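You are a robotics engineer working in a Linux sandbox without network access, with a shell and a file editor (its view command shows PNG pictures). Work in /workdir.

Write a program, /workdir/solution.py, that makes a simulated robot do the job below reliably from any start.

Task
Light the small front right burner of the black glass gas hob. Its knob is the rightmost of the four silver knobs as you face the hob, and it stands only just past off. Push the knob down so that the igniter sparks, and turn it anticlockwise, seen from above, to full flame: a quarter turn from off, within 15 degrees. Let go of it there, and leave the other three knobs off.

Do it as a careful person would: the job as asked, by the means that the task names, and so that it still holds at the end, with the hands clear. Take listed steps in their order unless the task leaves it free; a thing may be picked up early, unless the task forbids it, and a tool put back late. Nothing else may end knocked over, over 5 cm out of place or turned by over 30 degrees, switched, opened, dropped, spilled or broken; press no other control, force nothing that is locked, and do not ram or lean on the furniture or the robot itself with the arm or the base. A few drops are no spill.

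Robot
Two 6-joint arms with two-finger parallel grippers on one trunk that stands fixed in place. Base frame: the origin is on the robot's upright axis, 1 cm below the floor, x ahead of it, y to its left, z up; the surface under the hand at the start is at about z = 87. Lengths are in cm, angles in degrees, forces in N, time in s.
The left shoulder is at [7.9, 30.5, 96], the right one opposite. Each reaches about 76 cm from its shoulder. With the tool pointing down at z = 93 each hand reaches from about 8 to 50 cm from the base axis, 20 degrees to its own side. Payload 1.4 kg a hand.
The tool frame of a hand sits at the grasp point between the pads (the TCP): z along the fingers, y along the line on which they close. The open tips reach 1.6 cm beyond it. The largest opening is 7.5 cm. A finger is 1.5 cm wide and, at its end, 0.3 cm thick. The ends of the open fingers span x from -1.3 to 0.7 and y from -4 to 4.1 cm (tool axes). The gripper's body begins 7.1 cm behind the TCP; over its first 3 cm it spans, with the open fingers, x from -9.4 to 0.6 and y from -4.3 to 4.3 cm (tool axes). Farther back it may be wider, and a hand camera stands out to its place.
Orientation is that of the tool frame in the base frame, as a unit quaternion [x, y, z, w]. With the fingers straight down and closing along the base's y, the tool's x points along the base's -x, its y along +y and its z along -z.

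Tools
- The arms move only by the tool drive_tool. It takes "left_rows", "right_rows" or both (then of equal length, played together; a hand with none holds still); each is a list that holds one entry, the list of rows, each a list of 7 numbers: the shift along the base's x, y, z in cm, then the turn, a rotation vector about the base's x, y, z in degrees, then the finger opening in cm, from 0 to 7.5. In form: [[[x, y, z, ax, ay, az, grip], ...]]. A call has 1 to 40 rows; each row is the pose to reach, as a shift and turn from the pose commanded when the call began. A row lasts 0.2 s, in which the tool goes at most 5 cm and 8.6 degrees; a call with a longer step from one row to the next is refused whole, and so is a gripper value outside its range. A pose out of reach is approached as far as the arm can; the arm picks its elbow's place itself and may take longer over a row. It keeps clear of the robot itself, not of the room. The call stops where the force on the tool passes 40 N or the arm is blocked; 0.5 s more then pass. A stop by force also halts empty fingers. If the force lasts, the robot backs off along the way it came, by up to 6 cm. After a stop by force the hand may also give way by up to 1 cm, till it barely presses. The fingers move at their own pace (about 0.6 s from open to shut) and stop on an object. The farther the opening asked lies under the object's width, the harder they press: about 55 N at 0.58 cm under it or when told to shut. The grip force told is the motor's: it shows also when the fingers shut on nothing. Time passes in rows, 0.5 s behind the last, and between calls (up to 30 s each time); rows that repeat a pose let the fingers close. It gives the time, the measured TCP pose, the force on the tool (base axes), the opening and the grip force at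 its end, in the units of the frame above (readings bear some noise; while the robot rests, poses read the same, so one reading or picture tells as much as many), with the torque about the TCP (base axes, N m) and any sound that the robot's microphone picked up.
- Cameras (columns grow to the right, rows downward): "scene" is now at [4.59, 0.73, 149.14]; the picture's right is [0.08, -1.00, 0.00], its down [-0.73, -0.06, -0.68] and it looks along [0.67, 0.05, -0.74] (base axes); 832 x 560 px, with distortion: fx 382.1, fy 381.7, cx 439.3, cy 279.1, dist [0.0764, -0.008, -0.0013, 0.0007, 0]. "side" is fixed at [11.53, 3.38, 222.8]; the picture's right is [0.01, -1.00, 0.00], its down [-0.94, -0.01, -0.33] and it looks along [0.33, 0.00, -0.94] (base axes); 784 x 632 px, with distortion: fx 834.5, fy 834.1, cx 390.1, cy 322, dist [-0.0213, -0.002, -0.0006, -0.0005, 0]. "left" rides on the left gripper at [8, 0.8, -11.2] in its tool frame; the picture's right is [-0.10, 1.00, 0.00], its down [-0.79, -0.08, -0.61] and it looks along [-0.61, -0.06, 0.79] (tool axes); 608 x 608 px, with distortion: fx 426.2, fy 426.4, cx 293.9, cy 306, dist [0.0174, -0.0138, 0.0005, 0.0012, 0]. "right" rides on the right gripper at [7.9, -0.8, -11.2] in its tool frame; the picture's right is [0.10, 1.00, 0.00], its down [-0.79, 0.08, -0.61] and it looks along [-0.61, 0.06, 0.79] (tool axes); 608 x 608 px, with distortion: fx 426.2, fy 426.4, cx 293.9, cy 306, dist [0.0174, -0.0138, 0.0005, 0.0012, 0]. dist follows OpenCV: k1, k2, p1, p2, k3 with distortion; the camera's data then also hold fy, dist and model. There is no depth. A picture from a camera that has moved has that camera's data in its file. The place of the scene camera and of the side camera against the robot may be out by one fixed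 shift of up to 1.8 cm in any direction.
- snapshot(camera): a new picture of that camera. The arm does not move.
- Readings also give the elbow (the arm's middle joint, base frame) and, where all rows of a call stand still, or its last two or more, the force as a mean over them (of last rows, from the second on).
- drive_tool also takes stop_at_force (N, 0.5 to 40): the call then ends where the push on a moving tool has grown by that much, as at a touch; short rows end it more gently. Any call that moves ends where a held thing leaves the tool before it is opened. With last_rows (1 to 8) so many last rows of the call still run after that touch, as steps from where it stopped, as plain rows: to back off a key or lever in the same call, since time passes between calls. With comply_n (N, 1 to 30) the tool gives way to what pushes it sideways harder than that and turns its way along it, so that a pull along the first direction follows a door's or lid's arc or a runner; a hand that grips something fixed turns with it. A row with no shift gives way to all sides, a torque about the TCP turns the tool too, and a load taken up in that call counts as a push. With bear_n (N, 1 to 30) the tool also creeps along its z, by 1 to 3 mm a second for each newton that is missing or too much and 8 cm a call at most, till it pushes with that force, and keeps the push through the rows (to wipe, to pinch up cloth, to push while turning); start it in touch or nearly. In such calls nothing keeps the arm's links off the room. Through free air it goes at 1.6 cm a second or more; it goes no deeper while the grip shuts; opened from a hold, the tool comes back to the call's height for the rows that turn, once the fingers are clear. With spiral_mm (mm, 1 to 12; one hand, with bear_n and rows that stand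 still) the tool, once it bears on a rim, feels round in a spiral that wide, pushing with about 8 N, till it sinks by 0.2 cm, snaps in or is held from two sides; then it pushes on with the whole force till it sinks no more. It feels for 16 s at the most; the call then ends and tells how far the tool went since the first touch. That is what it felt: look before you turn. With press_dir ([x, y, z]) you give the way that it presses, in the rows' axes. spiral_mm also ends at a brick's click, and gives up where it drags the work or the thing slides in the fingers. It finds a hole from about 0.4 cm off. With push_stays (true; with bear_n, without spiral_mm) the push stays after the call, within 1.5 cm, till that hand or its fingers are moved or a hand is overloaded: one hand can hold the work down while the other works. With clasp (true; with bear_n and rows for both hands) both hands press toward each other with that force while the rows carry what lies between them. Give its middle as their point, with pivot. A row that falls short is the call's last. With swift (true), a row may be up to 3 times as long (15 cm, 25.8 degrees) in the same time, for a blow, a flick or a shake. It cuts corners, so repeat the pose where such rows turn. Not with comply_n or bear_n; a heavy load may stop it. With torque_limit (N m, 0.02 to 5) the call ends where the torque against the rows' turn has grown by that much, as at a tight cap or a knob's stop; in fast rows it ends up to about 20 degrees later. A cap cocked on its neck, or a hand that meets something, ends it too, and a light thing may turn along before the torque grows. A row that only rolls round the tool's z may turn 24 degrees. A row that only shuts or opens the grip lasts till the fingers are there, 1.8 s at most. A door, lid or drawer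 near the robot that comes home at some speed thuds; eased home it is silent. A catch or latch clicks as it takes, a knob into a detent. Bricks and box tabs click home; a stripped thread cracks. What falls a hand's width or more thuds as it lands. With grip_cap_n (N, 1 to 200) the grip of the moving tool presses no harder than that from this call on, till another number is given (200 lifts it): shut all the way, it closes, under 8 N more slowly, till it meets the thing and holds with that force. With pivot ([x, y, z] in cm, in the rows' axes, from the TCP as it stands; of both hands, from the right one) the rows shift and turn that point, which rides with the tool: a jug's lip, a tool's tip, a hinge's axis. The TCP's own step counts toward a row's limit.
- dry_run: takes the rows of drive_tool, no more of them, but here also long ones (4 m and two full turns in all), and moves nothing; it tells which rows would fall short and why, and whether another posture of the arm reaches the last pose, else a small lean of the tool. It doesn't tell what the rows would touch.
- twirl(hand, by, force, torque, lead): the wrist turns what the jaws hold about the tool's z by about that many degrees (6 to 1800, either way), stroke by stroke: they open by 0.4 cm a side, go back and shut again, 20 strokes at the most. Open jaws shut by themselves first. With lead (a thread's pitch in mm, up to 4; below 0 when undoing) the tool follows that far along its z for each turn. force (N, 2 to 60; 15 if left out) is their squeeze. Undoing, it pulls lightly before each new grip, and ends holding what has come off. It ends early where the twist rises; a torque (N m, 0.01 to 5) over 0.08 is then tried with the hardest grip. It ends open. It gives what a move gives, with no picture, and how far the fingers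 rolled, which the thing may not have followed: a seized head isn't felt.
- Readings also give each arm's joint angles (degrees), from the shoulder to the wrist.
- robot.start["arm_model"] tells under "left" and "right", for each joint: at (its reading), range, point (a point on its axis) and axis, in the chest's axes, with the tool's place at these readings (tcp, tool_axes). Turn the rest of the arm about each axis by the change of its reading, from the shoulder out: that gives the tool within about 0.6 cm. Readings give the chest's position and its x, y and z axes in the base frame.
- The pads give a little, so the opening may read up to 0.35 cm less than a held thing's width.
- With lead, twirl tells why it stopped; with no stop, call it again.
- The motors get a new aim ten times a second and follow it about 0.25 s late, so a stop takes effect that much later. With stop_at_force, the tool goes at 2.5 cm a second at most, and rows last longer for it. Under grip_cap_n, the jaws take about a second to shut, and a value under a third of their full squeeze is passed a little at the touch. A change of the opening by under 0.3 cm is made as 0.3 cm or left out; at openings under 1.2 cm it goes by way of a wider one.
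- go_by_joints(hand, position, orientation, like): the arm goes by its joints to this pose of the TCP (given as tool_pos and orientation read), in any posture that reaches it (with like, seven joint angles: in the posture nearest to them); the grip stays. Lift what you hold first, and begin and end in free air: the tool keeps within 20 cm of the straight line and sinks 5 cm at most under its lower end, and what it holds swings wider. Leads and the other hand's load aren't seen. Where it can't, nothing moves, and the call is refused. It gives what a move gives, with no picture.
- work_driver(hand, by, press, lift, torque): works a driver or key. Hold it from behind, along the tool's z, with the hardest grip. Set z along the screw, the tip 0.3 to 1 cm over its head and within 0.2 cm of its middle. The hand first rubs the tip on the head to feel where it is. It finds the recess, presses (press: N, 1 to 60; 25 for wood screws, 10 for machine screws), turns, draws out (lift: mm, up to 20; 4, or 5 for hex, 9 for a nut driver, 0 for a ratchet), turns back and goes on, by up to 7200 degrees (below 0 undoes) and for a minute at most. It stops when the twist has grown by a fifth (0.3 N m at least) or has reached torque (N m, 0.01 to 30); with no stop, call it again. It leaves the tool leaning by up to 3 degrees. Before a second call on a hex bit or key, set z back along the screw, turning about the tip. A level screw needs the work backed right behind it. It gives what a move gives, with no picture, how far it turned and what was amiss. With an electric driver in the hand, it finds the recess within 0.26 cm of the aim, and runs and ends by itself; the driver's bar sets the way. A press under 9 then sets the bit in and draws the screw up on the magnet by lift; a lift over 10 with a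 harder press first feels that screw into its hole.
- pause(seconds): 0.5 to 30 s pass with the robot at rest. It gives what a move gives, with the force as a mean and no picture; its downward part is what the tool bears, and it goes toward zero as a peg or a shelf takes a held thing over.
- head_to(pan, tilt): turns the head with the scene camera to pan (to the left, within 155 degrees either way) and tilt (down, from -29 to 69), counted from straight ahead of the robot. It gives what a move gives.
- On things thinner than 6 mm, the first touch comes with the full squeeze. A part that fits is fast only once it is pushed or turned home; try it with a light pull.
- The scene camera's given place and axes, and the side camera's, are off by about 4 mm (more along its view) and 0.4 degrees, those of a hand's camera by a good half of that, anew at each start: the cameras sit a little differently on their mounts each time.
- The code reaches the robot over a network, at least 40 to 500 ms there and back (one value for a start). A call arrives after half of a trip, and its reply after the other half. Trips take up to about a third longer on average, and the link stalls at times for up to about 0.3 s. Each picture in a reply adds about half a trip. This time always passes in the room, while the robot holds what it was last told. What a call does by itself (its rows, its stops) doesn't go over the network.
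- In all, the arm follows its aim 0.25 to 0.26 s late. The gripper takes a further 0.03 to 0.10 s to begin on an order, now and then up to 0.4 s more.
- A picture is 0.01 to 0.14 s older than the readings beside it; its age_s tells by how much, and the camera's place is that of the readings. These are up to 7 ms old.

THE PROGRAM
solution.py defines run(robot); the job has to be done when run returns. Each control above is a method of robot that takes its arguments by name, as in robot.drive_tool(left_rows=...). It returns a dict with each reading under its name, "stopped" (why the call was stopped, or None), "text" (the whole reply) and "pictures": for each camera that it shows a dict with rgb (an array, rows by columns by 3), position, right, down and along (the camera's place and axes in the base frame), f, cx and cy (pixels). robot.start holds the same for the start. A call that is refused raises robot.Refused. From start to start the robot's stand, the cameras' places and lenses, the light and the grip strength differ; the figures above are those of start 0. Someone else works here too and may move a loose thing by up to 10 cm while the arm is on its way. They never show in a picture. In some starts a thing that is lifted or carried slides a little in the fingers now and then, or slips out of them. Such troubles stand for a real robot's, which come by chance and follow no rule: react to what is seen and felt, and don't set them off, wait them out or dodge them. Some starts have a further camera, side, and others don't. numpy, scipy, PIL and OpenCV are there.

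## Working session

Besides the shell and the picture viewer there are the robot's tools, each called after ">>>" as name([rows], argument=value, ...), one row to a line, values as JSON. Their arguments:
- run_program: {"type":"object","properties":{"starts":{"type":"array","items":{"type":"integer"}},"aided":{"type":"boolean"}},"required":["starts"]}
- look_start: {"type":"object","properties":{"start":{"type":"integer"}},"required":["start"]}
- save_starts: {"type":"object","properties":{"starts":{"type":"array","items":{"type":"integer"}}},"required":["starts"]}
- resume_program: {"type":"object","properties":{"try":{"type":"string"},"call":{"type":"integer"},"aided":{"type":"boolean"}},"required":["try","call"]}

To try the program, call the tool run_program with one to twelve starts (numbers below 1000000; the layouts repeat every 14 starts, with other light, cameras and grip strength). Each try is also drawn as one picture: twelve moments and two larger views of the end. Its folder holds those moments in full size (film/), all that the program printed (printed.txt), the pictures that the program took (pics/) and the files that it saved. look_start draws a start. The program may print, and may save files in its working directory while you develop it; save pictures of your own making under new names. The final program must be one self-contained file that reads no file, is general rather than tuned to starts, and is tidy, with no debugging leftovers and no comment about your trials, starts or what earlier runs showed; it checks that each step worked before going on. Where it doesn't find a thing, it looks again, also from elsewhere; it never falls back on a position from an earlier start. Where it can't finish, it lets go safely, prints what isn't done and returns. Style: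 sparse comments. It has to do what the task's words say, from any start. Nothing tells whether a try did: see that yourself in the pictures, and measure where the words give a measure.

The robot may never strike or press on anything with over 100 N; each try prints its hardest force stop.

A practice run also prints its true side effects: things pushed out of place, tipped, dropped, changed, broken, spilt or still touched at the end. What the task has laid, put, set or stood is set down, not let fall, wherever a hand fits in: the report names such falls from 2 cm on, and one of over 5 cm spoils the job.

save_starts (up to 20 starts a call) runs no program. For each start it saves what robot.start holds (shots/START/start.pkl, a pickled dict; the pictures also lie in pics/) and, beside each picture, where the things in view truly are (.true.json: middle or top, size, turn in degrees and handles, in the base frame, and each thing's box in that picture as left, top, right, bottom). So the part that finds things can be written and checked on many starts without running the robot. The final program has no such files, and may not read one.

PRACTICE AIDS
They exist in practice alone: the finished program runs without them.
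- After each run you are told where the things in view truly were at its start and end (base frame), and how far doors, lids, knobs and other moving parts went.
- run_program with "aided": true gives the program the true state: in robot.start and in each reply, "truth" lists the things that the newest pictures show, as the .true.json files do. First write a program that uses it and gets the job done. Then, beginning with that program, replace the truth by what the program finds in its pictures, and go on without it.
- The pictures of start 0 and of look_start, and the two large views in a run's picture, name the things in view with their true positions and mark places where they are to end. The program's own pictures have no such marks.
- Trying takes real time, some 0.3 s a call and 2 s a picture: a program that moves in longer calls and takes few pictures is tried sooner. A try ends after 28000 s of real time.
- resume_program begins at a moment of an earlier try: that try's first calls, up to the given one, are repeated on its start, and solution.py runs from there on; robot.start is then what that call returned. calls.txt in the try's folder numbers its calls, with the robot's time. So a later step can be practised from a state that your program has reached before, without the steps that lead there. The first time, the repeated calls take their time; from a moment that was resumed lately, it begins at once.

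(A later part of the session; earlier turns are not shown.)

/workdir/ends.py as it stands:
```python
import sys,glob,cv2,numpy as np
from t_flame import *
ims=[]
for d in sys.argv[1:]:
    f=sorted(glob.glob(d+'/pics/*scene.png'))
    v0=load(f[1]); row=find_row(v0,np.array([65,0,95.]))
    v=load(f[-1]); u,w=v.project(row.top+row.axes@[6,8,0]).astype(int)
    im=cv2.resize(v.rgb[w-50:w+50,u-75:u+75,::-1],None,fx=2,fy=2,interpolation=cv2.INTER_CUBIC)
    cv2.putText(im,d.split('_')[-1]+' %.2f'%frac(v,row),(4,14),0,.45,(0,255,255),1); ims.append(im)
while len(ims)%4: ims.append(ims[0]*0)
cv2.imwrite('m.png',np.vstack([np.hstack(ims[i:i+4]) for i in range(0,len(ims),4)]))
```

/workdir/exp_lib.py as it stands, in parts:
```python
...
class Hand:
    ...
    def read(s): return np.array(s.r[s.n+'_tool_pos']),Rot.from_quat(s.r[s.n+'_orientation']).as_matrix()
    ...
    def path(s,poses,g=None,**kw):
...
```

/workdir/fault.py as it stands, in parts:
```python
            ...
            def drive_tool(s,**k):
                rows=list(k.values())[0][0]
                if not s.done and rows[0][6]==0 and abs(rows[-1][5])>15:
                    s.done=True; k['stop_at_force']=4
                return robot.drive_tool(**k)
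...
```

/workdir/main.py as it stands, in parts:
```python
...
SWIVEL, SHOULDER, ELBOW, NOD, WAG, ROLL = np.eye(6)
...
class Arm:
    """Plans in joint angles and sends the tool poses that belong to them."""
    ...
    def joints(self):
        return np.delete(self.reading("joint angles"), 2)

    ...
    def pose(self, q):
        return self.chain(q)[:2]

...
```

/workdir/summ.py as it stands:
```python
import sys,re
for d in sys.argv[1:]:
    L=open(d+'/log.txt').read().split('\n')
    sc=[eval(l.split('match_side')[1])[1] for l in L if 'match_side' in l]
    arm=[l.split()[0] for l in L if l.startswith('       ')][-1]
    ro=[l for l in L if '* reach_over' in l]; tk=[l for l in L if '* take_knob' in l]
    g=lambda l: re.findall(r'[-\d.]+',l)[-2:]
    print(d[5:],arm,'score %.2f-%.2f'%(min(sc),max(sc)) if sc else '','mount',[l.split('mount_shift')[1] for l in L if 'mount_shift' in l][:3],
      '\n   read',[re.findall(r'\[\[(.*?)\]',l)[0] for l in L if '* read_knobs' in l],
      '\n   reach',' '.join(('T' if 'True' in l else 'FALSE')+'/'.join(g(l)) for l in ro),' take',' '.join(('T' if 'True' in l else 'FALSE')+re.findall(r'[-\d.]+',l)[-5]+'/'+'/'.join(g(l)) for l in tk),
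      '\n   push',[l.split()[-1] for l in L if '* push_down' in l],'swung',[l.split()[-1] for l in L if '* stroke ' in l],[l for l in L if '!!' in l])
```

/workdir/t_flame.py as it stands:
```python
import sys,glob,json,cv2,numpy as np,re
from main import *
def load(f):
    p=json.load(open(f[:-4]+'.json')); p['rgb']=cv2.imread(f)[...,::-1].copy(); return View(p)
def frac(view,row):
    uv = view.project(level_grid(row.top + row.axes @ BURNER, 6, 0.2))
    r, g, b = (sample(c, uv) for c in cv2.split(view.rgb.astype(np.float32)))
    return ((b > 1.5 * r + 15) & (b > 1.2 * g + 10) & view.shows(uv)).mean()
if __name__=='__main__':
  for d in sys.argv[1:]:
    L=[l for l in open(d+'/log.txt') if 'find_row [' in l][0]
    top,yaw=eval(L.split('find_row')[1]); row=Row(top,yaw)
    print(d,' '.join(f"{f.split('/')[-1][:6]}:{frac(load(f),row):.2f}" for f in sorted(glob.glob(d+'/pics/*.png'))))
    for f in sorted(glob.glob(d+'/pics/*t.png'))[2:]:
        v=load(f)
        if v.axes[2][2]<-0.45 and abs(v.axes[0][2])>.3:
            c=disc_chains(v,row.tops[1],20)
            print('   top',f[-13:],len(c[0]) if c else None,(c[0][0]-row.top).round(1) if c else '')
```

>>> run_program(starts=[15,5,11,12,13], aided=true)

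```text
start 15: the program ran to its end; ended at 248 s after 124 calls; force stops 0; side effects: none; picture: runs/011_start15/film.png
truly, at the start (base frame, cm): small burner knob middle [72.4, 6.6, 94.8], turned to 12.0 degrees (shut 0.0, open 180.0); measuring jug middle [47.6, -55.1, 94.1], turned -86.0 degrees; left middle cupboard door middle [35.7, 34.5, 49.6], turned to 0.0 degrees (shut 0.0, open 108.0); left right cupboard door middle [40.9, -34.7, 49.6], turned to 0.0 degrees (shut 0.0, open 108.0); wok burner knob top middle [71.0, 24.8, 93.5], slid to -0.0 (shut 0.0, open 0.3); wok burner knob middle [71.0, 24.8, 94.8], turned to 0.0 degrees (shut 0.0, open 180.0); battery drawer middle [70.1, 42.3, 88.5], slid to 0.0 (shut 0.0, open 8.2); back left burner knob top middle [71.5, 18.8, 93.5], slid to -0.0 (shut 0.0, open 0.3); back left burner knob middle [71.5, 18.8, 94.8], turned to 0.0 degrees (shut 0.0, open 180.0); back right burner knob top middle [71.9, 12.7, 93.5], slid to -0.0 (shut 0.0, open 0.3); back right burner knob middle [71.9, 12.7, 94.8], turned to 0.0 degrees (shut 0.0, open 180.0)
truly, at the end (base frame, cm): small burner knob middle [72.4, 6.6, 94.8], turned to 90.4 degrees (shut 0.0, open 180.0); wok burner knob middle [71.0, 24.8, 94.8], turned to 0.0 degrees (shut 0.0, open 180.0); back left burner knob middle [71.5, 18.8, 94.8], turned to 0.0 degrees (shut 0.0, open 180.0); wok burner knob top middle [71.0, 24.8, 93.5], slid to -0.0 (shut 0.0, open 0.3); back left burner knob top middle [71.5, 18.8, 93.5], slid to -0.0 (shut 0.0, open 0.3); back right burner knob middle [71.9, 12.7, 94.8], turned to 0.0 degrees (shut 0.0, open 180.0); back right burner knob top middle [71.9, 12.7, 93.5], slid to -0.0 (shut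 0.0, open 0.3); small burner knob top middle [72.4, 6.6, 93.5], slid to -0.0 (shut 0.0, open 0.3); measuring jug middle [47.6, -55.1, 94.1], turned -86.0 degrees; battery drawer middle [70.1, 42.3, 88.5], slid to 0.0 (shut 0.0, open 8.2); small burner cap middle [84.5, 14.3, 95.1], turned -86.0 degrees; pan support middle [84.5, 14.3, 95.3], turned -87.0 degrees; small burner crown middle [84.5, 14.3, 94.4], turned -86.0 degrees; large pan support middle [78.8, 41.7, 95.4], turned -87.0 degrees; gas hob middle [92.6, 26.5, 90.7], turned -86.0 degrees
truly, parts that move: small burner knob turns from 0 (shut) to 180 (open) degrees: 12 at the start, 12 to 90.5 on the way, 90.4 at the end; left middle cupboard door turns from 0 (shut) to 108 (open) degrees: 0 at the start, 0 to 0 on the way, 0 at the end; left right cupboard door turns from 0 (shut) to 108 (open) degrees: 0 at the start, 0 to 0 on the way, 0 at the end; wok burner knob top slides from 0 (shut) to 3 (open) mm: -0 at the start, -0 to -0 on the way, -0 at the end; wok burner knob turns from 0 (shut) to 180 (open) degrees: 0 at the start, 0 to 0 on the way, 0 at the end; battery drawer slides from 0 (shut) to 82 (open) mm: 0 at the start, 0 to 0 on the way, 0 at the end; back left burner knob top slides from 0 (shut) to 3 (open) mm: -0 at the start, -0 to -0 on the way, -0 at the end; back left burner knob turns from 0 (shut) to 180 (open) degrees: 0 at the start, 0 to 0 on the way, 0 at the end
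The burner is lit and its knob stands at 88 degrees.

start 5: the program ran to its end; ended at 191 s after 101 calls; force stops 0; side effects: none; picture: runs/011_start5/film.png
truly, at the start (base frame, cm): small burner knob middle [71.9, 5.7, 93.4], turned to 12.0 degrees (shut 0.0, open 180.0); measuring jug middle [45.6, -55.4, 92.8], turned -87.0 degrees; wok burner knob top middle [71.0, 24.0, 92.1], slid to -0.0 (shut 0.0, open 0.3); wok burner knob middle [71.0, 24.0, 93.4], turned to 0.0 degrees (shut 0.0, open 180.0); battery drawer middle [70.4, 41.4, 87.1], slid to 0.0 (shut 0.0, open 8.2); back left burner knob top middle [71.3, 17.9, 92.1], slid to -0.0 (shut 0.0, open 0.3); back left burner knob middle [71.3, 17.9, 93.4], turned to 0.0 degrees (shut 0.0, open 180.0); back right burner knob top middle [71.6, 11.8, 92.1], slid to -0.0 (shut 0.0, open 0.3); back right burner knob middle [71.6, 11.8, 93.4], turned to 0.0 degrees (shut 0.0, open 180.0); small burner knob top middle [71.9, 5.7, 92.1], slid to -0.0 (shut 0.0, open 0.3); left right cupboard door middle [39.4, -34.8, 48.2], turned to 0.0 degrees (shut 0.0, open 108.0); left middle cupboard door middle [35.9, 34.4, 48.2], turned to 0.0 degrees (shut 0.0, open 108.0); large pan support middle [79.1, 40.6, 94.1], turned -88.0 degrees; wok burner crown middle [79.1, 40.6, 93.9], turned -87.0 degrees; ring-shaped outer burner cap middle [79.1, 40.6, 94.5], turned -87.0 degrees; wok burner cap middle [79.1, 40.6, 95.0], turned -87.0 degrees
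truly, at the end (base frame, cm): small burner knob middle [71.9, 5.7, 93.4], turned to 90.3 degrees (shut 0.0, open 180.0); wok burner knob middle [71.0, 24.0, 93.4], turned to 0.0 degrees (shut 0.0, open 180.0); wok burner knob top middle [71.0, 24.0, 92.1], slid to -0.0 (shut 0.0, open 0.3); small burner knob top middle [71.9, 5.7, 92.1], slid to -0.0 (shut 0.0, open 0.3); back left burner knob middle [71.3, 17.9, 93.4], turned to 0.0 degrees (shut 0.0, open 180.0); back left burner knob top middle [71.3, 17.9, 92.1], slid to -0.0 (shut 0.0, open 0.3); battery drawer middle [70.4, 41.4, 87.1], slid to 0.0 (shut 0.0, open 8.2); back right burner knob middle [71.6, 11.8, 93.4], turned to 0.0 degrees (shut 0.0, open 180.0); back right burner knob top middle [71.6, 11.8, 92.1], slid to -0.0 (shut 0.0, open 0.3); trivet middle [80.3, -39.2, 86.4], turned -87.0 degrees; measuring jug middle [45.6, -55.4, 92.8], turned -87.0 degrees; wok burner cap middle [79.1, 40.6, 95.0], turned -87.0 degrees; ring-shaped outer burner cap middle [79.1, 40.6, 94.5], turned -87.0 degrees; wok burner crown middle [79.1, 40.6, 93.9], turned -87.0 degrees; large pan support middle [79.1, 40.6, 94.1], turned -88.0 degrees
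truly, parts that move: small burner knob turns from 0 (shut) to 180 (open) degrees: 12 at the start, 11.8 to 90.3 on the way, 90.3 at the end; wok burner knob top slides from 0 (shut) to 3 (open) mm: -0 at the start, -0 to -0 on the way, -0 at the end; wok burner knob turns from 0 (shut) to 180 (open) degrees: 0 at the start, 0 to 0 on the way, 0 at the end; battery drawer slides from 0 (shut) to 82 (open) mm: 0 at the start, 0 to 0 on the way, 0 at the end; back left burner knob top slides from 0 (shut) to 3 (open) mm: -0 at the start, -0 to -0 on the way, -0 at the end; back left burner knob turns from 0 (shut) to 180 (open) degrees: 0 at the start, 0 to 0 on the way, 0 at the end; back right burner knob top slides from 0 (shut) to 3 (open) mm: -0 at the start, -0 to -0 on the way, -0 at the end; back right burner knob turns from 0 (shut) to 180 (open) degrees: 0 at the start, 0 to 0 on the way, 0 at the end
The burner is lit and its knob stands at 88 degrees.

start 11: the program ran to its end; ended at 118 s after 72 calls; force stops 0; side effects: the machine was left at fault (unsafe hob); picture: runs/011_start11/film.png
truly, at the start (base frame, cm): small burner knob middle [71.2, -5.1, 93.3], turned to 12.0 degrees (shut 0.0, open 180.0); battery drawer middle [74.2, 30.5, 87.0], slid to 0.0 (shut 0.0, open 8.2); wok burner knob top middle [72.5, 13.1, 92.0], slid to -0.0 (shut 0.0, open 0.3); wok burner knob middle [72.5, 13.1, 93.3], turned to 0.0 degrees (shut 0.0, open 180.0); trivet middle [73.9, -50.6, 86.3], turned -94.0 degrees; back left burner knob top middle [72.1, 7.1, 92.0], slid to -0.0 (shut 0.0, open 0.3); back left burner knob middle [72.1, 7.1, 93.3], turned to 0.0 degrees (shut 0.0, open 180.0); small burner knob top middle [71.2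, -5.1, 92.0], slid to -0.0 (shut 0.0, open 0.3); left middle cupboard door middle [39.0, 27.9, 48.1], turned to 0.0 degrees (shut 0.0, open 108.0); battery middle [76.4, 50.5, 88.5], turned -104.0 degrees; left right cupboard door middle [33.9, -41.2, 48.1], turned to 0.0 degrees (shut 0.0, open 108.0); back right burner knob top middle [71.6, 1.0, 92.0], slid to -0.0 (shut 0.0, open 0.3); large pan support middle [82.7, 28.7, 94.0], turned -95.0 degrees; wok burner crown middle [82.7, 28.7, 93.8], turned -94.0 degrees; back right burner knob middle [71.6, 1.0, 93.3], turned to 0.0 degrees (shut 0.0, open 180.0); ring-shaped outer burner cap middle [82.7, 28.7, 94.4], turned -94.0 degrees
truly, at the end (base frame, cm): small burner knob middle [71.2, -5.1, 93.3], turned to 90.1 degrees (shut 0.0, open 180.0); small burner knob top middle [71.2, -5.1, 92.0], slid to -0.0 (shut 0.0, open 0.3); back right burner knob middle [71.6, 1.0, 93.3], turned to 0.0 degrees (shut 0.0, open 180.0); back right burner knob top middle [71.6, 1.0, 92.0], slid to -0.0 (shut 0.0, open 0.3); back left burner knob middle [72.1, 7.1, 93.3], turned to 0.0 degrees (shut 0.0, open 180.0); back left burner knob top middle [72.1, 7.1, 92.0], slid to -0.0 (shut 0.0, open 0.3); battery drawer middle [74.2, 30.5, 87.0], slid to 0.0 (shut 0.0, open 8.2); wok burner knob middle [72.5, 13.1, 93.3], turned to 0.0 degrees (shut 0.0, open 180.0); wok burner knob top middle [72.5, 13.1, 92.0], slid to -0.0 (shut 0.0, open 0.3); small burner cap middle [84.2, 0.7, 93.8], turned -94.0 degrees; pan support middle [84.2, 0.7, 93.8], turned -95.0 degrees; small burner crown middle [84.2, 0.7, 93.1], turned -94.0 degrees; trivet middle [73.9, -50.6, 86.3], turned -94.0 degrees; battery middle [76.4, 50.5, 88.5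], turned -104.0 degrees; wok burner cap middle [82.7, 28.7, 94.9], turned -94.0 degrees; ring-shaped outer burner cap middle [82.7, 28.7, 94.4], turned -94.0 degrees
truly, parts that move: small burner knob turns from 0 (shut) to 180 (open) degrees: 12 at the start, 12 to 90.1 on the way, 90.1 at the end; battery drawer slides from 0 (shut) to 82 (open) mm: 0 at the start, 0 to 0 on the way, 0 at the end; wok burner knob top slides from 0 (shut) to 3 (open) mm: -0 at the start, -0 to -0 on the way, -0 at the end; wok burner knob turns from 0 (shut) to 180 (open) degrees: 0 at the start, 0 to 0 on the way, 0 at the end; back left burner knob top slides from 0 (shut) to 3 (open) mm: -0 at the start, -0 to -0 on the way, -0 at the end; back left burner knob turns from 0 (shut) to 180 (open) degrees: 0 at the start, 0 to 0 on the way, 0 at the end; small burner knob top slides from 0 (shut) to 3 (open) mm: -0 at the start, -0 to -0 on the way, -0 at the end; left middle cupboard door turns from 0 (shut) to 108 (open) degrees: 0 at the start, 0 to 0 on the way, 0 at the end
The burner is lit and its knob stands at 89 degrees.

start 12: the program ran to its end; ended at 231 s after 136 calls; force stops 0; side effects: none; picture: runs/011_start12/film.png
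truly, at the start (base frame, cm): small burner knob middle [70.5, -0.3, 93.1], turned to 12.0 degrees (shut 0.0, open 180.0); measuring jug middle [41.0, -60.0, 92.5], turned -90.0 degrees; battery drawer middle [70.9, 35.4, 86.9], slid to 0.0 (shut 0.0, open 8.2); wok burner knob top middle [70.5, 17.9, 91.8], slid to -0.0 (shut 0.0, open 0.3); wok burner knob middle [70.5, 17.9, 93.1], turned to 0.0 degrees (shut 0.0, open 180.0); back left burner knob top middle [70.5, 11.8, 91.8], slid to -0.0 (shut 0.0, open 0.3); back left burner knob middle [70.5, 11.8, 93.1], turned to 0.0 degrees (shut 0.0, open 180.0); back right burner knob top middle [70.5, 5.7, 91.8], slid to -0.0 (shut 0.0, open 0.3); back right burner knob middle [70.5, 5.7, 93.1], turned to 0.0 degrees (shut 0.0, open 180.0); trivet middle [76.5, -45.6, 86.1], turned -90.0 degrees; large pan support middle [79.5, 34.1, 93.8], turned -91.0 degrees; wok burner crown middle [79.5, 34.1, 93.7], turned -90.0 degrees; ring-shaped outer burner cap middle [79.5, 34.1, 94.2], turned -90.0 degrees; wok burner cap middle [79.5, 34.1, 94.7], turned -90.0 degrees; left middle cupboard door middle [36.0, 30.2, 48.0], turned to 0.0 degrees (shut 0.0, open 108.0); left right cupboard door middle [35.9, -39.1, 48.0], turned to 0.0 degrees (shut 0.0, open 108.0)
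truly, at the end (base frame, cm): small burner knob middle [70.5, -0.3, 93.1], turned to 89.9 degrees (shut 0.0, open 180.0); small burner knob top middle [70.5, -0.3, 91.8], slid to -0.0 (shut 0.0, open 0.3); back right burner knob middle [70.5, 5.7, 93.1], turned to 0.0 degrees (shut 0.0, open 180.0); back right burner knob top middle [70.5, 5.7, 91.8], slid to -0.0 (shut 0.0, open 0.3); wok burner knob middle [70.5, 17.9, 93.1], turned to 0.0 degrees (shut 0.0, open 180.0); battery drawer middle [70.9, 35.4, 86.9], slid to 0.0 (shut 0.0, open 8.2); wok burner knob top middle [70.5, 17.9, 91.8], slid to -0.0 (shut 0.0, open 0.3); back left burner knob middle [70.5, 11.8, 93.1], turned to 0.0 degrees (shut 0.0, open 180.0); back left burner knob top middle [70.5, 11.8, 91.8], slid to -0.0 (shut 0.0, open 0.3); wok burner cap middle [79.5, 34.1, 94.7], turned -90.0 degrees; ring-shaped outer burner cap middle [79.5, 34.1, 94.2], turned -90.0 degrees; wok burner crown middle [79.5, 34.1, 93.7], turned -90.0 degrees; large pan support middle [79.5, 34.1, 93.8], turned -91.0 degrees; small burner cap middle [83.1, 6.4, 93.5], turned -90.0 degrees; trivet middle [76.5, -45.6, 86.1], turned -90.0 degrees; pan support middle [83.1, 6.4, 93.6], turned -91.0 degrees
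truly, parts that move: small burner knob turns from 0 (shut) to 180 (open) degrees: 12 at the start, 11.8 to 115 on the way, 89.9 at the end; battery drawer slides from 0 (shut) to 82 (open) mm: 0 at the start, 0 to 0 on the way, 0 at the end; wok burner knob top slides from 0 (shut) to 3 (open) mm: -0 at the start, -0 to -0 on the way, -0 at the end; wok burner knob turns from 0 (shut) to 180 (open) degrees: 0 at the start, 0 to 0 on the way, 0 at the end; back left burner knob top slides from 0 (shut) to 3 (open) mm: -0 at the start, -0 to -0 on the way, -0 at the end; back left burner knob turns from 0 (shut) to 180 (open) degrees: 0 at the start, 0 to 0 on the way, 0 at the end; back right burner knob top slides from 0 (shut) to 3 (open) mm: -0 at the start, -0 to -0 on the way, -0 at the end; back right burner knob turns from 0 (shut) to 180 (open) degrees: 0 at the start, 0 to 0 on the way, 0 at the end
The burner is lit and its knob stands at 88 degrees.

start 13: the program ran to its end; ended at 194 s after 98 calls; force stops 0; side effects: none; picture: runs/011_start13/film.png
truly, at the start (base frame, cm): small burner knob middle [70.7, 1.4, 93.2], turned to 12.0 degrees (shut 0.0, open 180.0); measuring jug middle [42.8, -59.0, 92.6], turned -89.0 degrees; battery drawer middle [70.2, 37.1, 86.9], slid to 0.0 (shut 0.0, open 8.2); wok burner knob top middle [70.3, 19.6, 91.9], slid to -0.0 (shut 0.0, open 0.3); wok burner knob middle [70.3, 19.6, 93.2], turned to 0.0 degrees (shut 0.0, open 180.0); back left burner knob top middle [70.4, 13.5, 91.9], slid to -0.0 (shut 0.0, open 0.3); back left burner knob middle [70.4, 13.5, 93.2], turned to 0.0 degrees (shut 0.0, open 180.0); back right burner knob top middle [70.5, 7.5, 91.9], slid to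 -0.0 (shut 0.0, open 0.3); back right burner knob middle [70.5, 7.5, 93.2], turned to 0.0 degrees (shut 0.0, open 180.0); large pan support middle [78.9, 36.1, 93.9], turned -90.0 degrees; wok burner crown middle [78.9, 36.1, 93.7], turned -89.0 degrees; ring-shaped outer burner cap middle [78.9, 36.1, 94.3], turned -89.0 degrees; wok burner cap middle [78.9, 36.1, 94.8], turned -89.0 degrees; trivet middle [77.9, -43.7, 86.2], turned -89.0 degrees; left middle cupboard door middle [35.5, 31.0, 48.0], turned to 0.0 degrees (shut 0.0, open 108.0); battery middle [70.5, 57.2, 88.4], turned -99.0 degrees
truly, at the end (base frame, cm): small burner knob middle [70.7, 1.4, 93.2], turned to 56.3 degrees (shut 0.0, open 180.0); small burner knob top middle [70.7, 1.4, 91.9], slid to -0.0 (shut 0.0, open 0.3); back right burner knob middle [70.5, 7.5, 93.2], turned to 0.0 degrees (shut 0.0, open 180.0); back right burner knob top middle [70.5, 7.5, 91.9], slid to -0.0 (shut 0.0, open 0.3); back left burner knob middle [70.4, 13.5, 93.2], turned to 0.0 degrees (shut 0.0, open 180.0); back left burner knob top middle [70.4, 13.5, 91.9], slid to -0.0 (shut 0.0, open 0.3); small burner cap middle [83.1, 8.4, 93.6], turned -89.0 degrees; pan support middle [83.1, 8.4, 93.7], turned -90.0 degrees; small burner crown middle [83.1, 8.4, 92.9], turned -89.0 degrees; wok burner knob middle [70.3, 19.6, 93.2], turned to 0.0 degrees (shut 0.0, open 180.0); wok burner knob top middle [70.3, 19.6, 91.9], slid to -0.0 (shut 0.0, open 0.3); measuring jug middle [42.8, -59.0, 92.6], turned -89.0 degrees; gas hob middle [91.9, 20.1, 89.2], turned -89.0 degrees; burner cap middle [103.7, 9.1, 93.7], turned -89.0 degrees; pan support middle [103.7, 9.1, 93.7], turned -84.0 degrees; burner crown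 middle [103.7, 9.1, 93.0], turned -89.0 degrees
truly, parts that move: small burner knob turns from 0 (shut) to 180 (open) degrees: 12 at the start, 11.9 to 56.6 on the way, 56.3 at the end; battery drawer slides from 0 (shut) to 82 (open) mm: 0 at the start, 0 to 0 on the way, 0 at the end; wok burner knob top slides from 0 (shut) to 3 (open) mm: -0 at the start, -0 to -0 on the way, -0 at the end; wok burner knob turns from 0 (shut) to 180 (open) degrees: 0 at the start, 0 to 0 on the way, 0 at the end; back left burner knob top slides from 0 (shut) to 3 (open) mm: -0 at the start, -0 to -0 on the way, -0 at the end; back left burner knob turns from 0 (shut) to 180 (open) degrees: 0 at the start, 0 to 0 on the way, 0 at the end; back right burner knob top slides from 0 (shut) to 3 (open) mm: -0 at the start, -0 to -0 on the way, -0 at the end; back right burner knob turns from 0 (shut) to 180 (open) degrees: 0 at the start, 0 to 0 on the way, 0 at the end
Not done: the burner is not known to be at full flame; the arm fell short (stopped in row 9 (left hand): the arm was blocked; the commanded pose is now the measured one).
```

```bash
cd /workdir && python3 summ.py runs/011* | cut -c1-700; grep flame runs/011_start11/log.txt; python3 ends.py runs/011_start11 runs/011_start12 runs/011_start15 runs/011_start5; grep -B4 -A3 '!!' runs/011_start13/log.txt | cut -c1-215
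```

```text
011_start11 r score 0.56-0.62 mount [' [0.16, -0.05, -0.09]'] 
   read ['12.77, 2.29, 0.76', '89.26, 2.29, 0.76'] 
   reach T0.17/4.27 T0.2/4.23 T0.24/4.39  take T-0.35/0.07/4.22 T0.19/0.14/4.31 T0.64/0.23/4.45 
   push [] swung ['25.88', '25.63', '25.92'] []
011_start12 r score 0.59-0.65 mount [' [-0.04, 0.32, 0.3]'] 
   read ['12.77, 2.23, 2.23', '112.22, 2.23, 0.74', '87.77, 2.23, None'] 
   reach T0.28/4.44 T0.26/4.25 T0.34/4.32 T0.19/4.21 T0.3/4.34  take T0.36/0.16/4.4 T0.04/0.12/4.27 T0.05/0.14/4.17 T0.26/0.01/4.09 T0.21/0.17/4.34 
   push ['13.2', '15.6', '18.0', '18.0', '18.0'] swung ['25.52', '25.26', '24.89', '24.02', '-23.32'] []
011_start13 l score 0.57-0.66 mount [' [0.13, -0.29, -0.06]', ' [-0.12, 0.21, 0.53]'] 
   read ['12.77, 2.29, 2.23', '11.31, 0.74, 0.74, 0.74'] 
   reach T0.43/4.18 T0.72/1.74 T0.4/2.07  take T-0.45/0.17/3.99 T-0.1/0.55/1.78 T0.23/0.34/2.02 
   push ['15.6', '15.6', '15.6'] swung ['21.76'] ['!! Unfinished ("the arm fell short (stopped in row 3 (right hand): the force on the tool changed by as much as was asked; the commanded pose now lies on the row\'s line, as far along as the tool got)",)', "!! Unfinished ('the arm fell short (stopped in row 9 (left hand): the arm was blocked; the commanded pose is now the measured one)',)", "!! Unfinished ('the arm fell short (out of reach)',)", "!! Unfinished ('the arm fell short (stopped in row 10 (left hand): the arm was blocked; the commanded pose is now the measured one)',)", "!! Unfinished ('the arm fell short (stopped in row 10 (left hand): the arm was blocked; the commanded pose is no
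011_start15 l score 0.55-0.64 mount [' [-0.2, -0.08, -0.12]', ' [-0.16, 0.41, -0.08]'] 
   read ['12.77, 2.23, 2.23, 2.23', '11.31, 0.74, 0.74, None', '87.71, 0.74, 0.74, None'] 
   reach T0.37/3.74 T0.44/3.76 T0.37/3.97 T0.39/3.99  take T0.39/0.17/3.54 T0.43/0.25/3.79 T0.55/0.22/3.8 T0.15/0.27/3.87 
   push ['18.0', '18.0', '15.6', '18.0'] swung ['20.43', '19.46', '19.75', '19.7'] ["!! Unfinished ('the knob is out of reach',)"]
011_start5 r score 0.52-0.63 mount [' [0.04, 0.18, -0.31]'] 
   read ['12.77, 2.23, 2.23', '87.77, 2.23, 2.23'] 
   reach T0.63/2.47 T0.62/2.32 T0.73/2.48 T0.69/2.43  take T0.54/0.51/2.4 T-0.41/0.16/1.8 T-0.72/0.09/1.47 T-0.37/0.39/2.09 
   push ['15.6', '13.2', '15.6', '13.2'] swung ['16.51', '21.15', '20.86', '19.37'] []
   flame_seen True
       r 48.0 [70.15  1.51 94.77] [14.5 21.5  2.3] q [ 28.8  64.6  38.2   9.3 103.4   7.7] lag [ 0.1 -2.9 -1.4 -5.   0.6 -0. ] F [-4.2 -2.6  5.1] g 3.74 [('small', 12.0), ('small top', 0.01)] 
       r 49.7 [70.15  1.52 94.37] [14.5 21.7  2.3] q [ 28.8  64.8  38.5   9.  103.3   7.7] lag [ 0.1 -3.7 -1.7 -6.9  0.8 -0.1] F [3.  2.7 9.2] g 3.74 [('small', 11.9), ('small top', 0.3)] ['heard: click']
* push_down [[28.7, 64.5, 37.9, 9.5, 103.6, 7.6]] 15.6 
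       r 52.4 [70.07  1.53 93.82] [14.6 22.5  2.2] q [ 28.8  65.4  38.1   9.7 103.2   7.7] lag [  0.1  -6.8  -4.2 -12.2   1.8  -0.2] F [-0.1  1.  15.2] g 3.74 [('small', 11.9), ('small top', 0.3)] 
!! Unfinished ("the arm fell short (stopped in row 3 (right hand): the force on the tool changed by as much as was asked; the commanded pose now lies on the row's line, as far along as the tool got)",)
       r 54.0 [70.14  1.38 95.  ] [15.  21.   2.3] q [ 28.6  63.6  40.1   7.8 102.8   7.3] lag [0. 0. 0. 0. 0. 0.] F [-14.2  -8.7   0.7] g 3.74 [('small', 12.6), ('small top', -0.0)] ["stopped in row 3 (right hand):
       r 57.0 [70.17  1.43 95.12] [14.8 21.   2.3] q [ 28.6  63.8  39.5   8.2 102.8   7.3] lag [ 0.   0.2 -0.6  0.4  0.   0. ] F [2.2 1.  0.9] g 5.34 [('small', 12.6), ('small top', -0.0)] 
       r 59.3 [71.23  2.1  99.  ] [15.5 13.   4.3] q [ 28.7  62.1  40.9   0.4 102.8   7.3] lag [0.1 1.  0.8 0.6 0.  0. ] F [-7.5 -4.5 -2.3] g 5.34 [('small', 12.6), ('small top', -0.0)] 
--
       l 164.1 [70.5   1.66 92.93] [11.6 18.9  0.7] q [ 31.8  79.6  13.   22.6 130.6  16.3] lag [ 0.4 -6.2 -7.5 -6.   7.6 -0.4] F [-6.1  2.  18. ] g 3.71 [('small', 55.7), ('small top', 0.3)] 
       l 167.3 [70.97  1.75 95.57] [12.  15.8 -2.1] q [ 31.7  78.3  12.4  20.6 131.7  16.7] lag [ 0.3 -0.  -3.8  2.6  2.3  1. ] F [-3.7  0.3  5.4] g 3.71 [('small', 56.6), ('small top', 0.11)] 
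       l 169.2 [70.95  1.32 93.76] [10.4 17.6 -1.3] q [ 31.6  79.2  13.3  20.6 129.7  16.5] lag [ 0.2  0.9 -2.9  2.6  0.3  0.8] F [-0.3 -0.3  3.1] g 5.3 [('small', 56.3), ('small top', -0.0)] 
       l 171.3 [72.25  0.65 98.55] [ 8.4 10.3 -7.7] q [ 31.5  78.7  10.5  14.1 129.2  16.3] lag [ 0.1  2.9 -5.7  4.1 -0.2  0.6] F [ 0.9 -1.3  0.6] g 5.3 [('small', 56.3), ('small top', -0.0)] 
!! Unfinished ('the arm fell short (stopped in row 9 (left hand): the arm was blocked; the commanded pose is now the measured one)',)
       l 174.4 [70.84  1.13 95.03] [10.8 16.2 -2.8] q [ 32.   80.9   8.   22.8 130.7  17.4] lag [0. 0. 0. 0. 0. 0.] F [ 1.4 -1.   0.6] g 5.3 [('small', 56.3), ('small top', -0.0)] ['stops so far: 1', 'stopped in row
       l 177.7 [71.86  0.59 97.42] [ 9.9 11.4 -7.5] q [ 31.9  80.6   8.   16.5 130.7  17.4] lag [-0.1  2.2  0.   1.7  0.   0. ] F [ 3.2 -2.7 -1.5] g 5.3 [('small', 56.3), ('small top', -0.0)] ['stops so far: 1']
!! Unfinished ('the arm fell short (out of reach)',)
       l 179.3 [71.38  0.58 98.04] [ 9.8 12.2 -6.7] q [ 32.1  79.6   7.8  18.8 130.8  17.5] lag [0. 0. 0. 0. 0. 0.] F [ 20.7 -13.9   8.1] g 5.3 [('small', 56.3), ('small top', -0.0)] ['left hand out of reach, approa
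       l 182.6 [ 72.26   0.1  102.86] [  8.9   5.  -13.1] q [ 32.1  77.5   8.4  10.7 130.8  17.5] lag [ 0.   0.4  0.6 -0.1  0.   0. ] F [-2.   1.4 -1.5] g 5.3 [('small', 56.3), ('small top', -0.0)] ['stops so far: 1
!! Unfinished ('the arm fell short (stopped in row 10 (left hand): the arm was blocked; the commanded pose is now the measured one)',)
       l 185.9 [70.7   0.37 99.58] [11.2 11.7 -7.8] q [ 32.9  77.9   8.1  20.1 133.   18.8] lag [0. 0. 0. 0. 0. 0.] F [ 1.3 -2.  -0.1] g 5.3 [('small', 56.3), ('small top', -0.0)] ['stops so far: 2', 'stopped in row
       l 189.1 [ 71.44  -0.03 104.87] [ 10.2   4.4 -14.6] q [ 32.9  75.4   8.6  12.1 132.9  18.8] lag [ 0.   0.   0.5 -0.  -0.1  0. ] F [-1.   0.6 -1.5] g 5.3 [('small', 56.3), ('small top', -0.0)] ['stops so far: 2
!! Unfinished ('the arm fell short (stopped in row 10 (left hand): the arm was blocked; the commanded pose is now the measured one)',)
       l 192.5 [ 70.04   0.14 101.48] [12.2 10.8 -9.3] q [ 33.7  76.1   8.1  21.2 134.8  20.3] lag [0. 0. 0. 0. 0. 0.] F [ 1.4 -2.4  1. ] g 5.3 [('small', 56.3), ('small top', -0.0)] ['stops so far: 3', 'stopped in 
* withdraw [] False 
```

View /workdir/m.png

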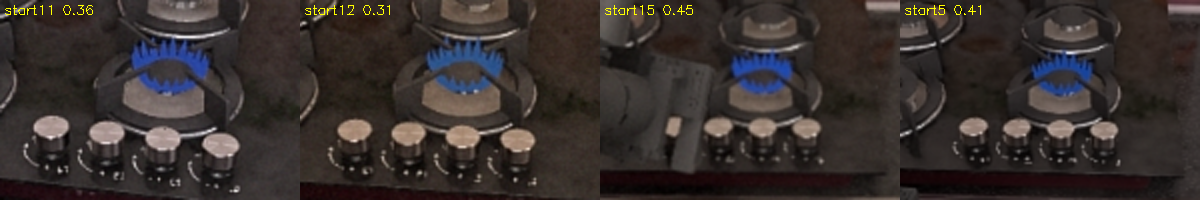

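View /workdir/runs/011_start13/film.png

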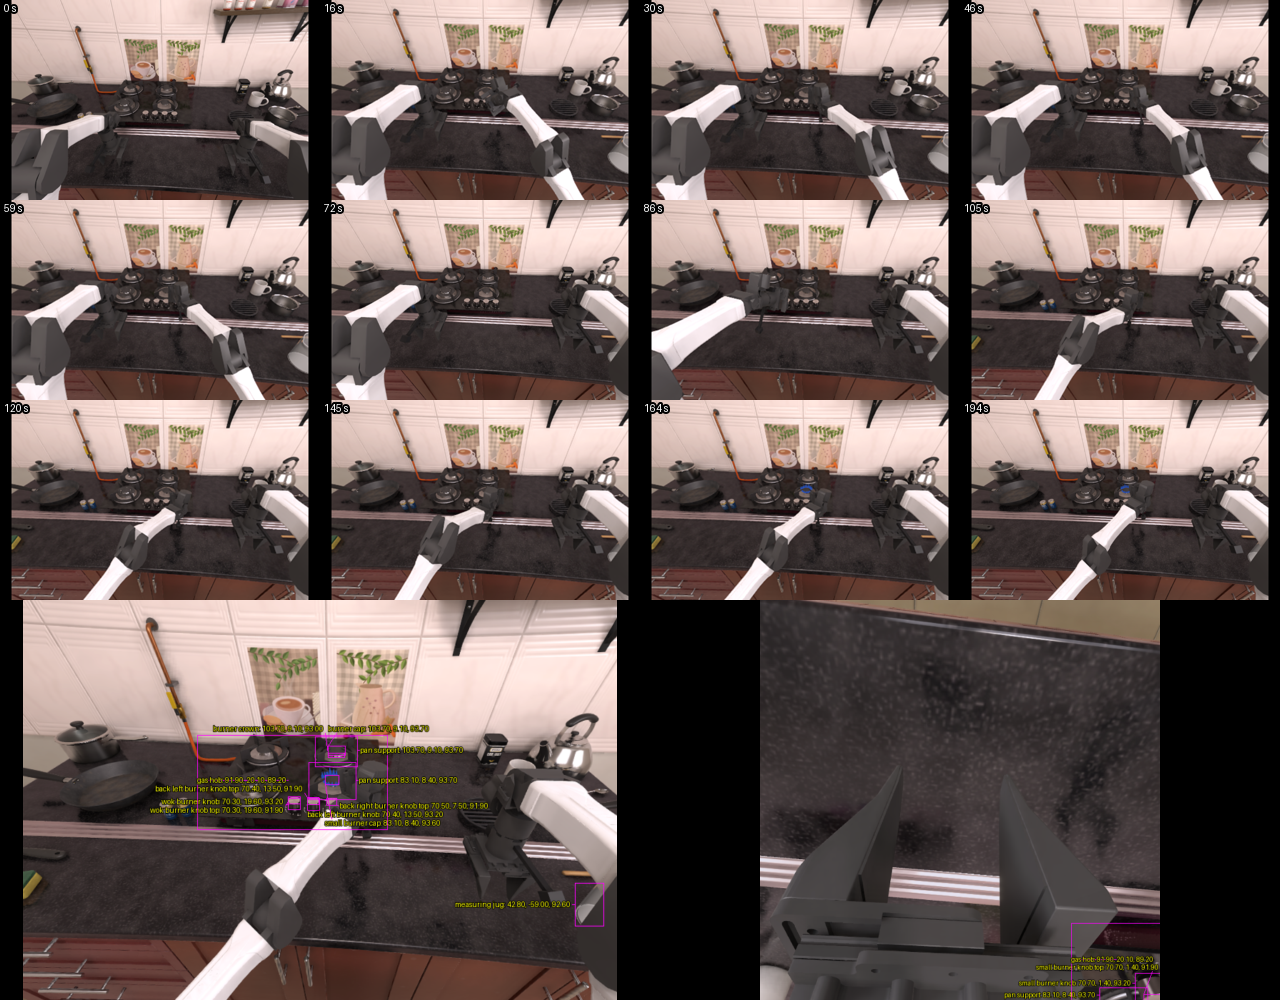

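```bash
cd /workdir && grep -n "174.4\|171.3\|17[4-6]\.[0-9] s" runs/011_start13/calls.txt; for d in runs/011_start{5,12,15}; do grep -A2 "push_down" $d/log.txt | grep -o "'small top', [-0-9.]*" | cut -d' ' -f3| tr '\n' ' '; echo; done; python3 - <<'E'
import pickle,numpy as np
from main import *
class R: pass
r=R(); r.start=pickle.load(open('shots/0/start.pkl','rb')); a=Arm(r,'right'); print(a.limits)
for e in (4,6,8,10,12,14,16,18,20,24,28):
    best=0
    f=lambda x:(lambda p:[p[0][2]-95.5,np.degrees(np.arcsin(-p[1][2,2]))-15])(a.pose(np.array([0,x[0],e,x[1],90,0.])))
    x=least_squares(f,[75,10]).x
    print(e,x.round(1),(a.pose(np.array([0,x[0],e,x[1],90,0.]))[0]-a.shoulder)[0].round(2))
E
cat > solution.py <<'E'
import numpy as np
def show(tag,r):
    extra=[l for l in r['text'].split('\n') if not l.startswith(('left_','right_','chest','head','clock','right joints allow','left joints allow'))]
    print(tag,r['clock'],r['left_tool_pos'],r['left_ft_force'],r['left_joint angles'],r['left_grip_width'],r['stopped'],extra)
    return r
def run(robot):
    r=show('start',robot.start)
    q=np.array(r['left_joint angles'])+20*np.array([0,-.6,0,1,-.4,0,0])
    p=np.array(r['left_tool_pos'])+[-.8,.4,0]
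    try:
        show('joints',robot.go_by_joints(hand='left',position=p.tolist(),orientation=r['left_orientation'],like=q.tolist()))
    except robot.Refused as e:
        print('refused',e); return
    show('back',robot.drive_tool(left_rows=[[[-.8*i,.4*i,.4*i,0,0,0,5.3] for i in range(1,9)]]))
E
```

```text
87:87 171.3 s drive_tool
88:88 174.4 s drive_tool
89:89 175.6 s go_by_joints
0.3 0.3 0.3 0.3 0.3 0.3 0.3 0.3 
0.3 0.3 0.3 0.3 0.3 0.3 0.3 0.3 0.3 0.3 
0.3 0.3 0.3 0.3 0.3 0.3 0.3 0.3 
[[-148.  -88.    2.  -88.    2. -118.]
 [ 173.  118.  175.   88.  178.  118.]]
4 [83.6 17.4] 74.53
6 [82.6 16.4] 74.6
8 [81.7 15.3] 74.66
10 [80.7 14.3] 74.7
12 [79.7 13.3] 74.72
14 [78.7 12.2] 74.72
16 [77.8 11.2] 74.71
18 [76.8 10.2] 74.69
20 [75.8  9.2] 74.65
24 [73.8  7.2] 74.51
28 [71.8  5.2] 74.32
```

>>> resume_program(try="011_start13", call=88, aided=true)

```text
start 13: the program ran to its end; ended at 179 s after 2 calls; force stops 0; side effects: none; picture: runs/012_start13/film.png
truly, at the start (base frame, cm): small burner knob middle [70.7, 1.4, 93.2], turned to 12.0 degrees (shut 0.0, open 180.0); measuring jug middle [42.8, -59.0, 92.6], turned -89.0 degrees; battery drawer middle [70.2, 37.1, 86.9], slid to 0.0 (shut 0.0, open 8.2); wok burner knob top middle [70.3, 19.6, 91.9], slid to -0.0 (shut 0.0, open 0.3); wok burner knob middle [70.3, 19.6, 93.2], turned to 0.0 degrees (shut 0.0, open 180.0); back left burner knob top middle [70.4, 13.5, 91.9], slid to -0.0 (shut 0.0, open 0.3); back left burner knob middle [70.4, 13.5, 93.2], turned to 0.0 degrees (shut 0.0, open 180.0); back right burner knob top middle [70.5, 7.5, 91.9], slid to -0.0 (shut 0.0, open 0.3); back right burner knob middle [70.5, 7.5, 93.2], turned to 0.0 degrees (shut 0.0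, open 180.0); large pan support middle [78.9, 36.1, 93.9], turned -90.0 degrees; wok burner crown middle [78.9, 36.1, 93.7], turned -89.0 degrees; ring-shaped outer burner cap middle [78.9, 36.1, 94.3], turned -89.0 degrees; wok burner cap middle [78.9, 36.1, 94.8], turned -89.0 degrees; trivet middle [77.9, -43.7, 86.2], turned -89.0 degrees; left middle cupboard door middle [35.5, 31.0, 48.0], turned to 0.0 degrees (shut 0.0, open 108.0); battery middle [70.5, 57.2, 88.4], turned -99.0 degrees
truly, at the end (base frame, cm): small burner knob middle [70.7, 1.4, 93.2], turned to 56.3 degrees (shut 0.0, open 180.0); small burner knob top middle [70.7, 1.4, 91.9], slid to -0.0 (shut 0.0, open 0.3); back right burner knob top middle [70.5, 7.5, 91.9], slid to -0.0 (shut 0.0, open 0.3); back right burner knob middle [70.5, 7.5, 93.2], turned to 0.0 degrees (shut 0.0, open 180.0); back left burner knob top middle [70.4, 13.5, 91.9], slid to -0.0 (shut 0.0, open 0.3); back left burner knob middle [70.4, 13.5, 93.2], turned to 0.0 degrees (shut 0.0, open 180.0); pan support middle [83.1, 8.4, 93.7], turned -90.0 degrees; small burner cap middle [83.1, 8.4, 93.6], turned -89.0 degrees; wok burner knob top middle [70.3, 19.6, 91.9], slid to -0.0 (shut 0.0, open 0.3); wok burner knob middle [70.3, 19.6, 93.2], turned to 0.0 degrees (shut 0.0, open 180.0); gas hob middle [91.9, 20.1, 89.2], turned -89.0 degrees; measuring jug middle [42.8, -59.0, 92.6], turned -89.0 degrees; burner crown middle [103.7, 9.1, 93.0], turned -89.0 degrees; pan support middle [103.7, 9.1, 93.7], turned -84.0 degrees; burner cap middle [103.7, 9.1, 93.7], turned -89.0 degrees; large pan support middle [78.9, 36.1, 93.9], turned -90.0 degrees
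truly, parts that move: small burner knob turns from 0 (shut) to 180 (open) degrees: 12 at the start, 11.9 to 56.6 on the way, 56.3 at the end; battery drawer slides from 0 (shut) to 82 (open) mm: 0 at the start, 0 to 0 on the way, 0 at the end; wok burner knob top slides from 0 (shut) to 3 (open) mm: -0 at the start, -0 to -0 on the way, -0 at the end; wok burner knob turns from 0 (shut) to 180 (open) degrees: 0 at the start, 0 to 0 on the way, 0 at the end; back left burner knob top slides from 0 (shut) to 3 (open) mm: -0 at the start, -0 to -0 on the way, -0 at the end; back left burner knob turns from 0 (shut) to 180 (open) degrees: 0 at the start, 0 to 0 on the way, 0 at the end; back right burner knob top slides from 0 (shut) to 3 (open) mm: -0 at the start, -0 to -0 on the way, -0 at the end; back right burner knob turns from 0 (shut) to 180 (open) degrees: 0 at the start, 0 to 0 on the way, 0 at the end
start 174.4 [70.83, 1.15, 95.02] [1.5, -1.2, 0.7] [32.0, 80.9, 0.0, 8.0, 22.8, 130.7, 17.4] 5.3 stopped in row 9 (left hand): the arm was blocked; the commanded pose is now the measured one ['stops so far: 1', 'stopped in row 9 (left hand): the arm was blocked; the commanded pose is now the measured one']
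joints 175.8 [70.12, 1.56, 92.16] [22.1, -15.8, 7.1] [32.0, 82.6, 0.0, 7.7, 26.4, 131.0, 18.1] 5.3 None ['stops so far: 1']
back 178.7 [69.65, 1.99, 92.54] [2.1, -1.9, 1.2] [32.2, 81.6, 0.0, 8.0, 28.7, 132.6, 19.9] 5.3 stopped in row 8 (left hand): the arm was blocked (hand on something outside); the commanded pose is now the measured one ['stops so far: 2', 'stopped in row 8 (left hand): the arm was blocked (hand on something outside); the commanded pose is now the measured one']
```

```bash
cd /workdir && sed -i 's/+20\*np.array/+70*np.array/; s/+\[-.8,.4,0\]/+[-7.5,3.7,6]/' solution.py && grep -n "70\*\|7.5" solution.py
```

```text
8:    q=np.array(r['left_joint angles'])+70*np.array([0,-.6,0,1,-.4,0,0])
9:    p=np.array(r['left_tool_pos'])+[-7.5,3.7,6]
```

>>> resume_program(try="011_start13", call=87, aided=true)

```text
start 13: the program ran to its end; ended at 176 s after 2 calls; force stops 0; side effects: none; picture: runs/013_start13/film.png
truly, at the start (base frame, cm): small burner knob middle [70.7, 1.4, 93.2], turned to 12.0 degrees (shut 0.0, open 180.0); measuring jug middle [42.8, -59.0, 92.6], turned -89.0 degrees; battery drawer middle [70.2, 37.1, 86.9], slid to 0.0 (shut 0.0, open 8.2); wok burner knob top middle [70.3, 19.6, 91.9], slid to -0.0 (shut 0.0, open 0.3); wok burner knob middle [70.3, 19.6, 93.2], turned to 0.0 degrees (shut 0.0, open 180.0); back left burner knob top middle [70.4, 13.5, 91.9], slid to -0.0 (shut 0.0, open 0.3); back left burner knob middle [70.4, 13.5, 93.2], turned to 0.0 degrees (shut 0.0, open 180.0); back right burner knob top middle [70.5, 7.5, 91.9], slid to -0.0 (shut 0.0, open 0.3); back right burner knob middle [70.5, 7.5, 93.2], turned to 0.0 degrees (shut 0.0, open 180.0); large pan support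 middle [78.9, 36.1, 93.9], turned -90.0 degrees; wok burner crown middle [78.9, 36.1, 93.7], turned -89.0 degrees; ring-shaped outer burner cap middle [78.9, 36.1, 94.3], turned -89.0 degrees; wok burner cap middle [78.9, 36.1, 94.8], turned -89.0 degrees; trivet middle [77.9, -43.7, 86.2], turned -89.0 degrees; left middle cupboard door middle [35.5, 31.0, 48.0], turned to 0.0 degrees (shut 0.0, open 108.0); battery middle [70.5, 57.2, 88.4], turned -99.0 degrees
truly, at the end (base frame, cm): small burner knob middle [70.7, 1.4, 93.2], turned to 56.3 degrees (shut 0.0, open 180.0); small burner knob top middle [70.7, 1.4, 91.9], slid to -0.0 (shut 0.0, open 0.3); back right burner knob middle [70.5, 7.5, 93.2], turned to 0.0 degrees (shut 0.0, open 180.0); back right burner knob top middle [70.5, 7.5, 91.9], slid to -0.0 (shut 0.0, open 0.3); back left burner knob middle [70.4, 13.5, 93.2], turned to 0.0 degrees (shut 0.0, open 180.0); back left burner knob top middle [70.4, 13.5, 91.9], slid to -0.0 (shut 0.0, open 0.3); small burner cap middle [83.1, 8.4, 93.6], turned -89.0 degrees; pan support middle [83.1, 8.4, 93.7], turned -90.0 degrees; wok burner knob middle [70.3, 19.6, 93.2], turned to 0.0 degrees (shut 0.0, open 180.0); wok burner knob top middle [70.3, 19.6, 91.9], slid to -0.0 (shut 0.0, open 0.3); measuring jug middle [42.8, -59.0, 92.6], turned -89.0 degrees; gas hob middle [91.9, 20.1, 89.2], turned -89.0 degrees; burner cap middle [103.7, 9.1, 93.7], turned -89.0 degrees; pan support middle [103.7, 9.1, 93.7], turned -84.0 degrees; burner crown middle [103.7, 9.1, 93.0], turned -89.0 degrees; wok burner cap middle [78.9, 36.1, 94.8], turned -89.0 degrees
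truly, parts that move: small burner knob turns from 0 (shut) to 180 (open) degrees: 12 at the start, 11.9 to 56.6 on the way, 56.3 at the end; battery drawer slides from 0 (shut) to 82 (open) mm: 0 at the start, 0 to 0 on the way, 0 at the end; wok burner knob top slides from 0 (shut) to 3 (open) mm: -0 at the start, -0 to -0 on the way, -0 at the end; wok burner knob turns from 0 (shut) to 180 (open) degrees: 0 at the start, 0 to 0 on the way, 0 at the end; back left burner knob top slides from 0 (shut) to 3 (open) mm: -0 at the start, -0 to -0 on the way, -0 at the end; back left burner knob turns from 0 (shut) to 180 (open) degrees: 0 at the start, 0 to 0 on the way, 0 at the end; back right burner knob top slides from 0 (shut) to 3 (open) mm: -0 at the start, -0 to -0 on the way, -0 at the end; back right burner knob turns from 0 (shut) to 180 (open) degrees: 0 at the start, 0 to 0 on the way, 0 at the end
start 171.3 [72.25, 0.66, 98.55] [0.8, -1.0, 1.3] [31.5, 78.7, 0.0, 10.5, 14.1, 129.2, 16.3] 5.3 None []
joints 173.0 [69.65, 1.94, 96.41] [18.2, -12.2, 2.2] [31.9, 78.1, 0.0, 7.7, 29.8, 130.8, 18.3] 5.3 None []
back 176.0 [69.57, 1.97, 96.24] [2.3, -2.1, 1.8] [31.9, 78.0, 0.0, 8.0, 30.0, 130.7, 18.1] 5.3 stopped in row 8 (left hand): the arm was blocked; the commanded pose is now the measured one ['stops so far: 1', 'stopped in row 8 (left hand): the arm was blocked; the commanded pose is now the measured one']
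```

```bash
cd /workdir && python3 - <<'E'
import pickle,numpy as np,json
st=pickle.load(open('shots/13/start.pkl','rb'))
lit=json.dumps({k:st[k] for k in('arm_model','chest position','chest axes')},default=lambda x:x.tolist())
open('solution.py','w').write(open('main.py').read()+'''
ST=%s
def run(robot):
    class R:
        start=ST
        def __getattr__(s,a): return getattr(robot,a)
    arm=Arm(R(),'left'); arm.aim=np.array([31.4,75.8,16.2,10,129.4,15.7]); arm.opening=5.3
    BEND=ELBOW-.5*SHOULDER-.5*NOD
    def go(tag,path):
        origin, axes = arm.pose(arm.aim)
        rows = [np.r_[p - origin, Rot.from_matrix(rot @ axes.T).as_rotvec(degrees=True), 5.3].tolist() for p, rot in map(arm.pose, path)]
        arm.reply=r=robot.drive_tool(left_rows=[rows]); arm.aim=path[-1]
        print(tag,r['left_tool_pos'],arm.joints(),arm.aim.round(1),r['stopped'],[l for l in r['text'].split('\\n') if 'reach' in l])
    q=arm.aim+(13.1-16.2)*BEND
    go('straight',[q]*4)
    go('jerk',[q-3.5*SHOULDER,q-7*SHOULDER+6*BEND,q-9*SHOULDER+14*BEND,q-9*SHOULDER+20*BEND,q-9*SHOULDER+20*BEND])
'''%lit)
E
```

```text
(no output)
```

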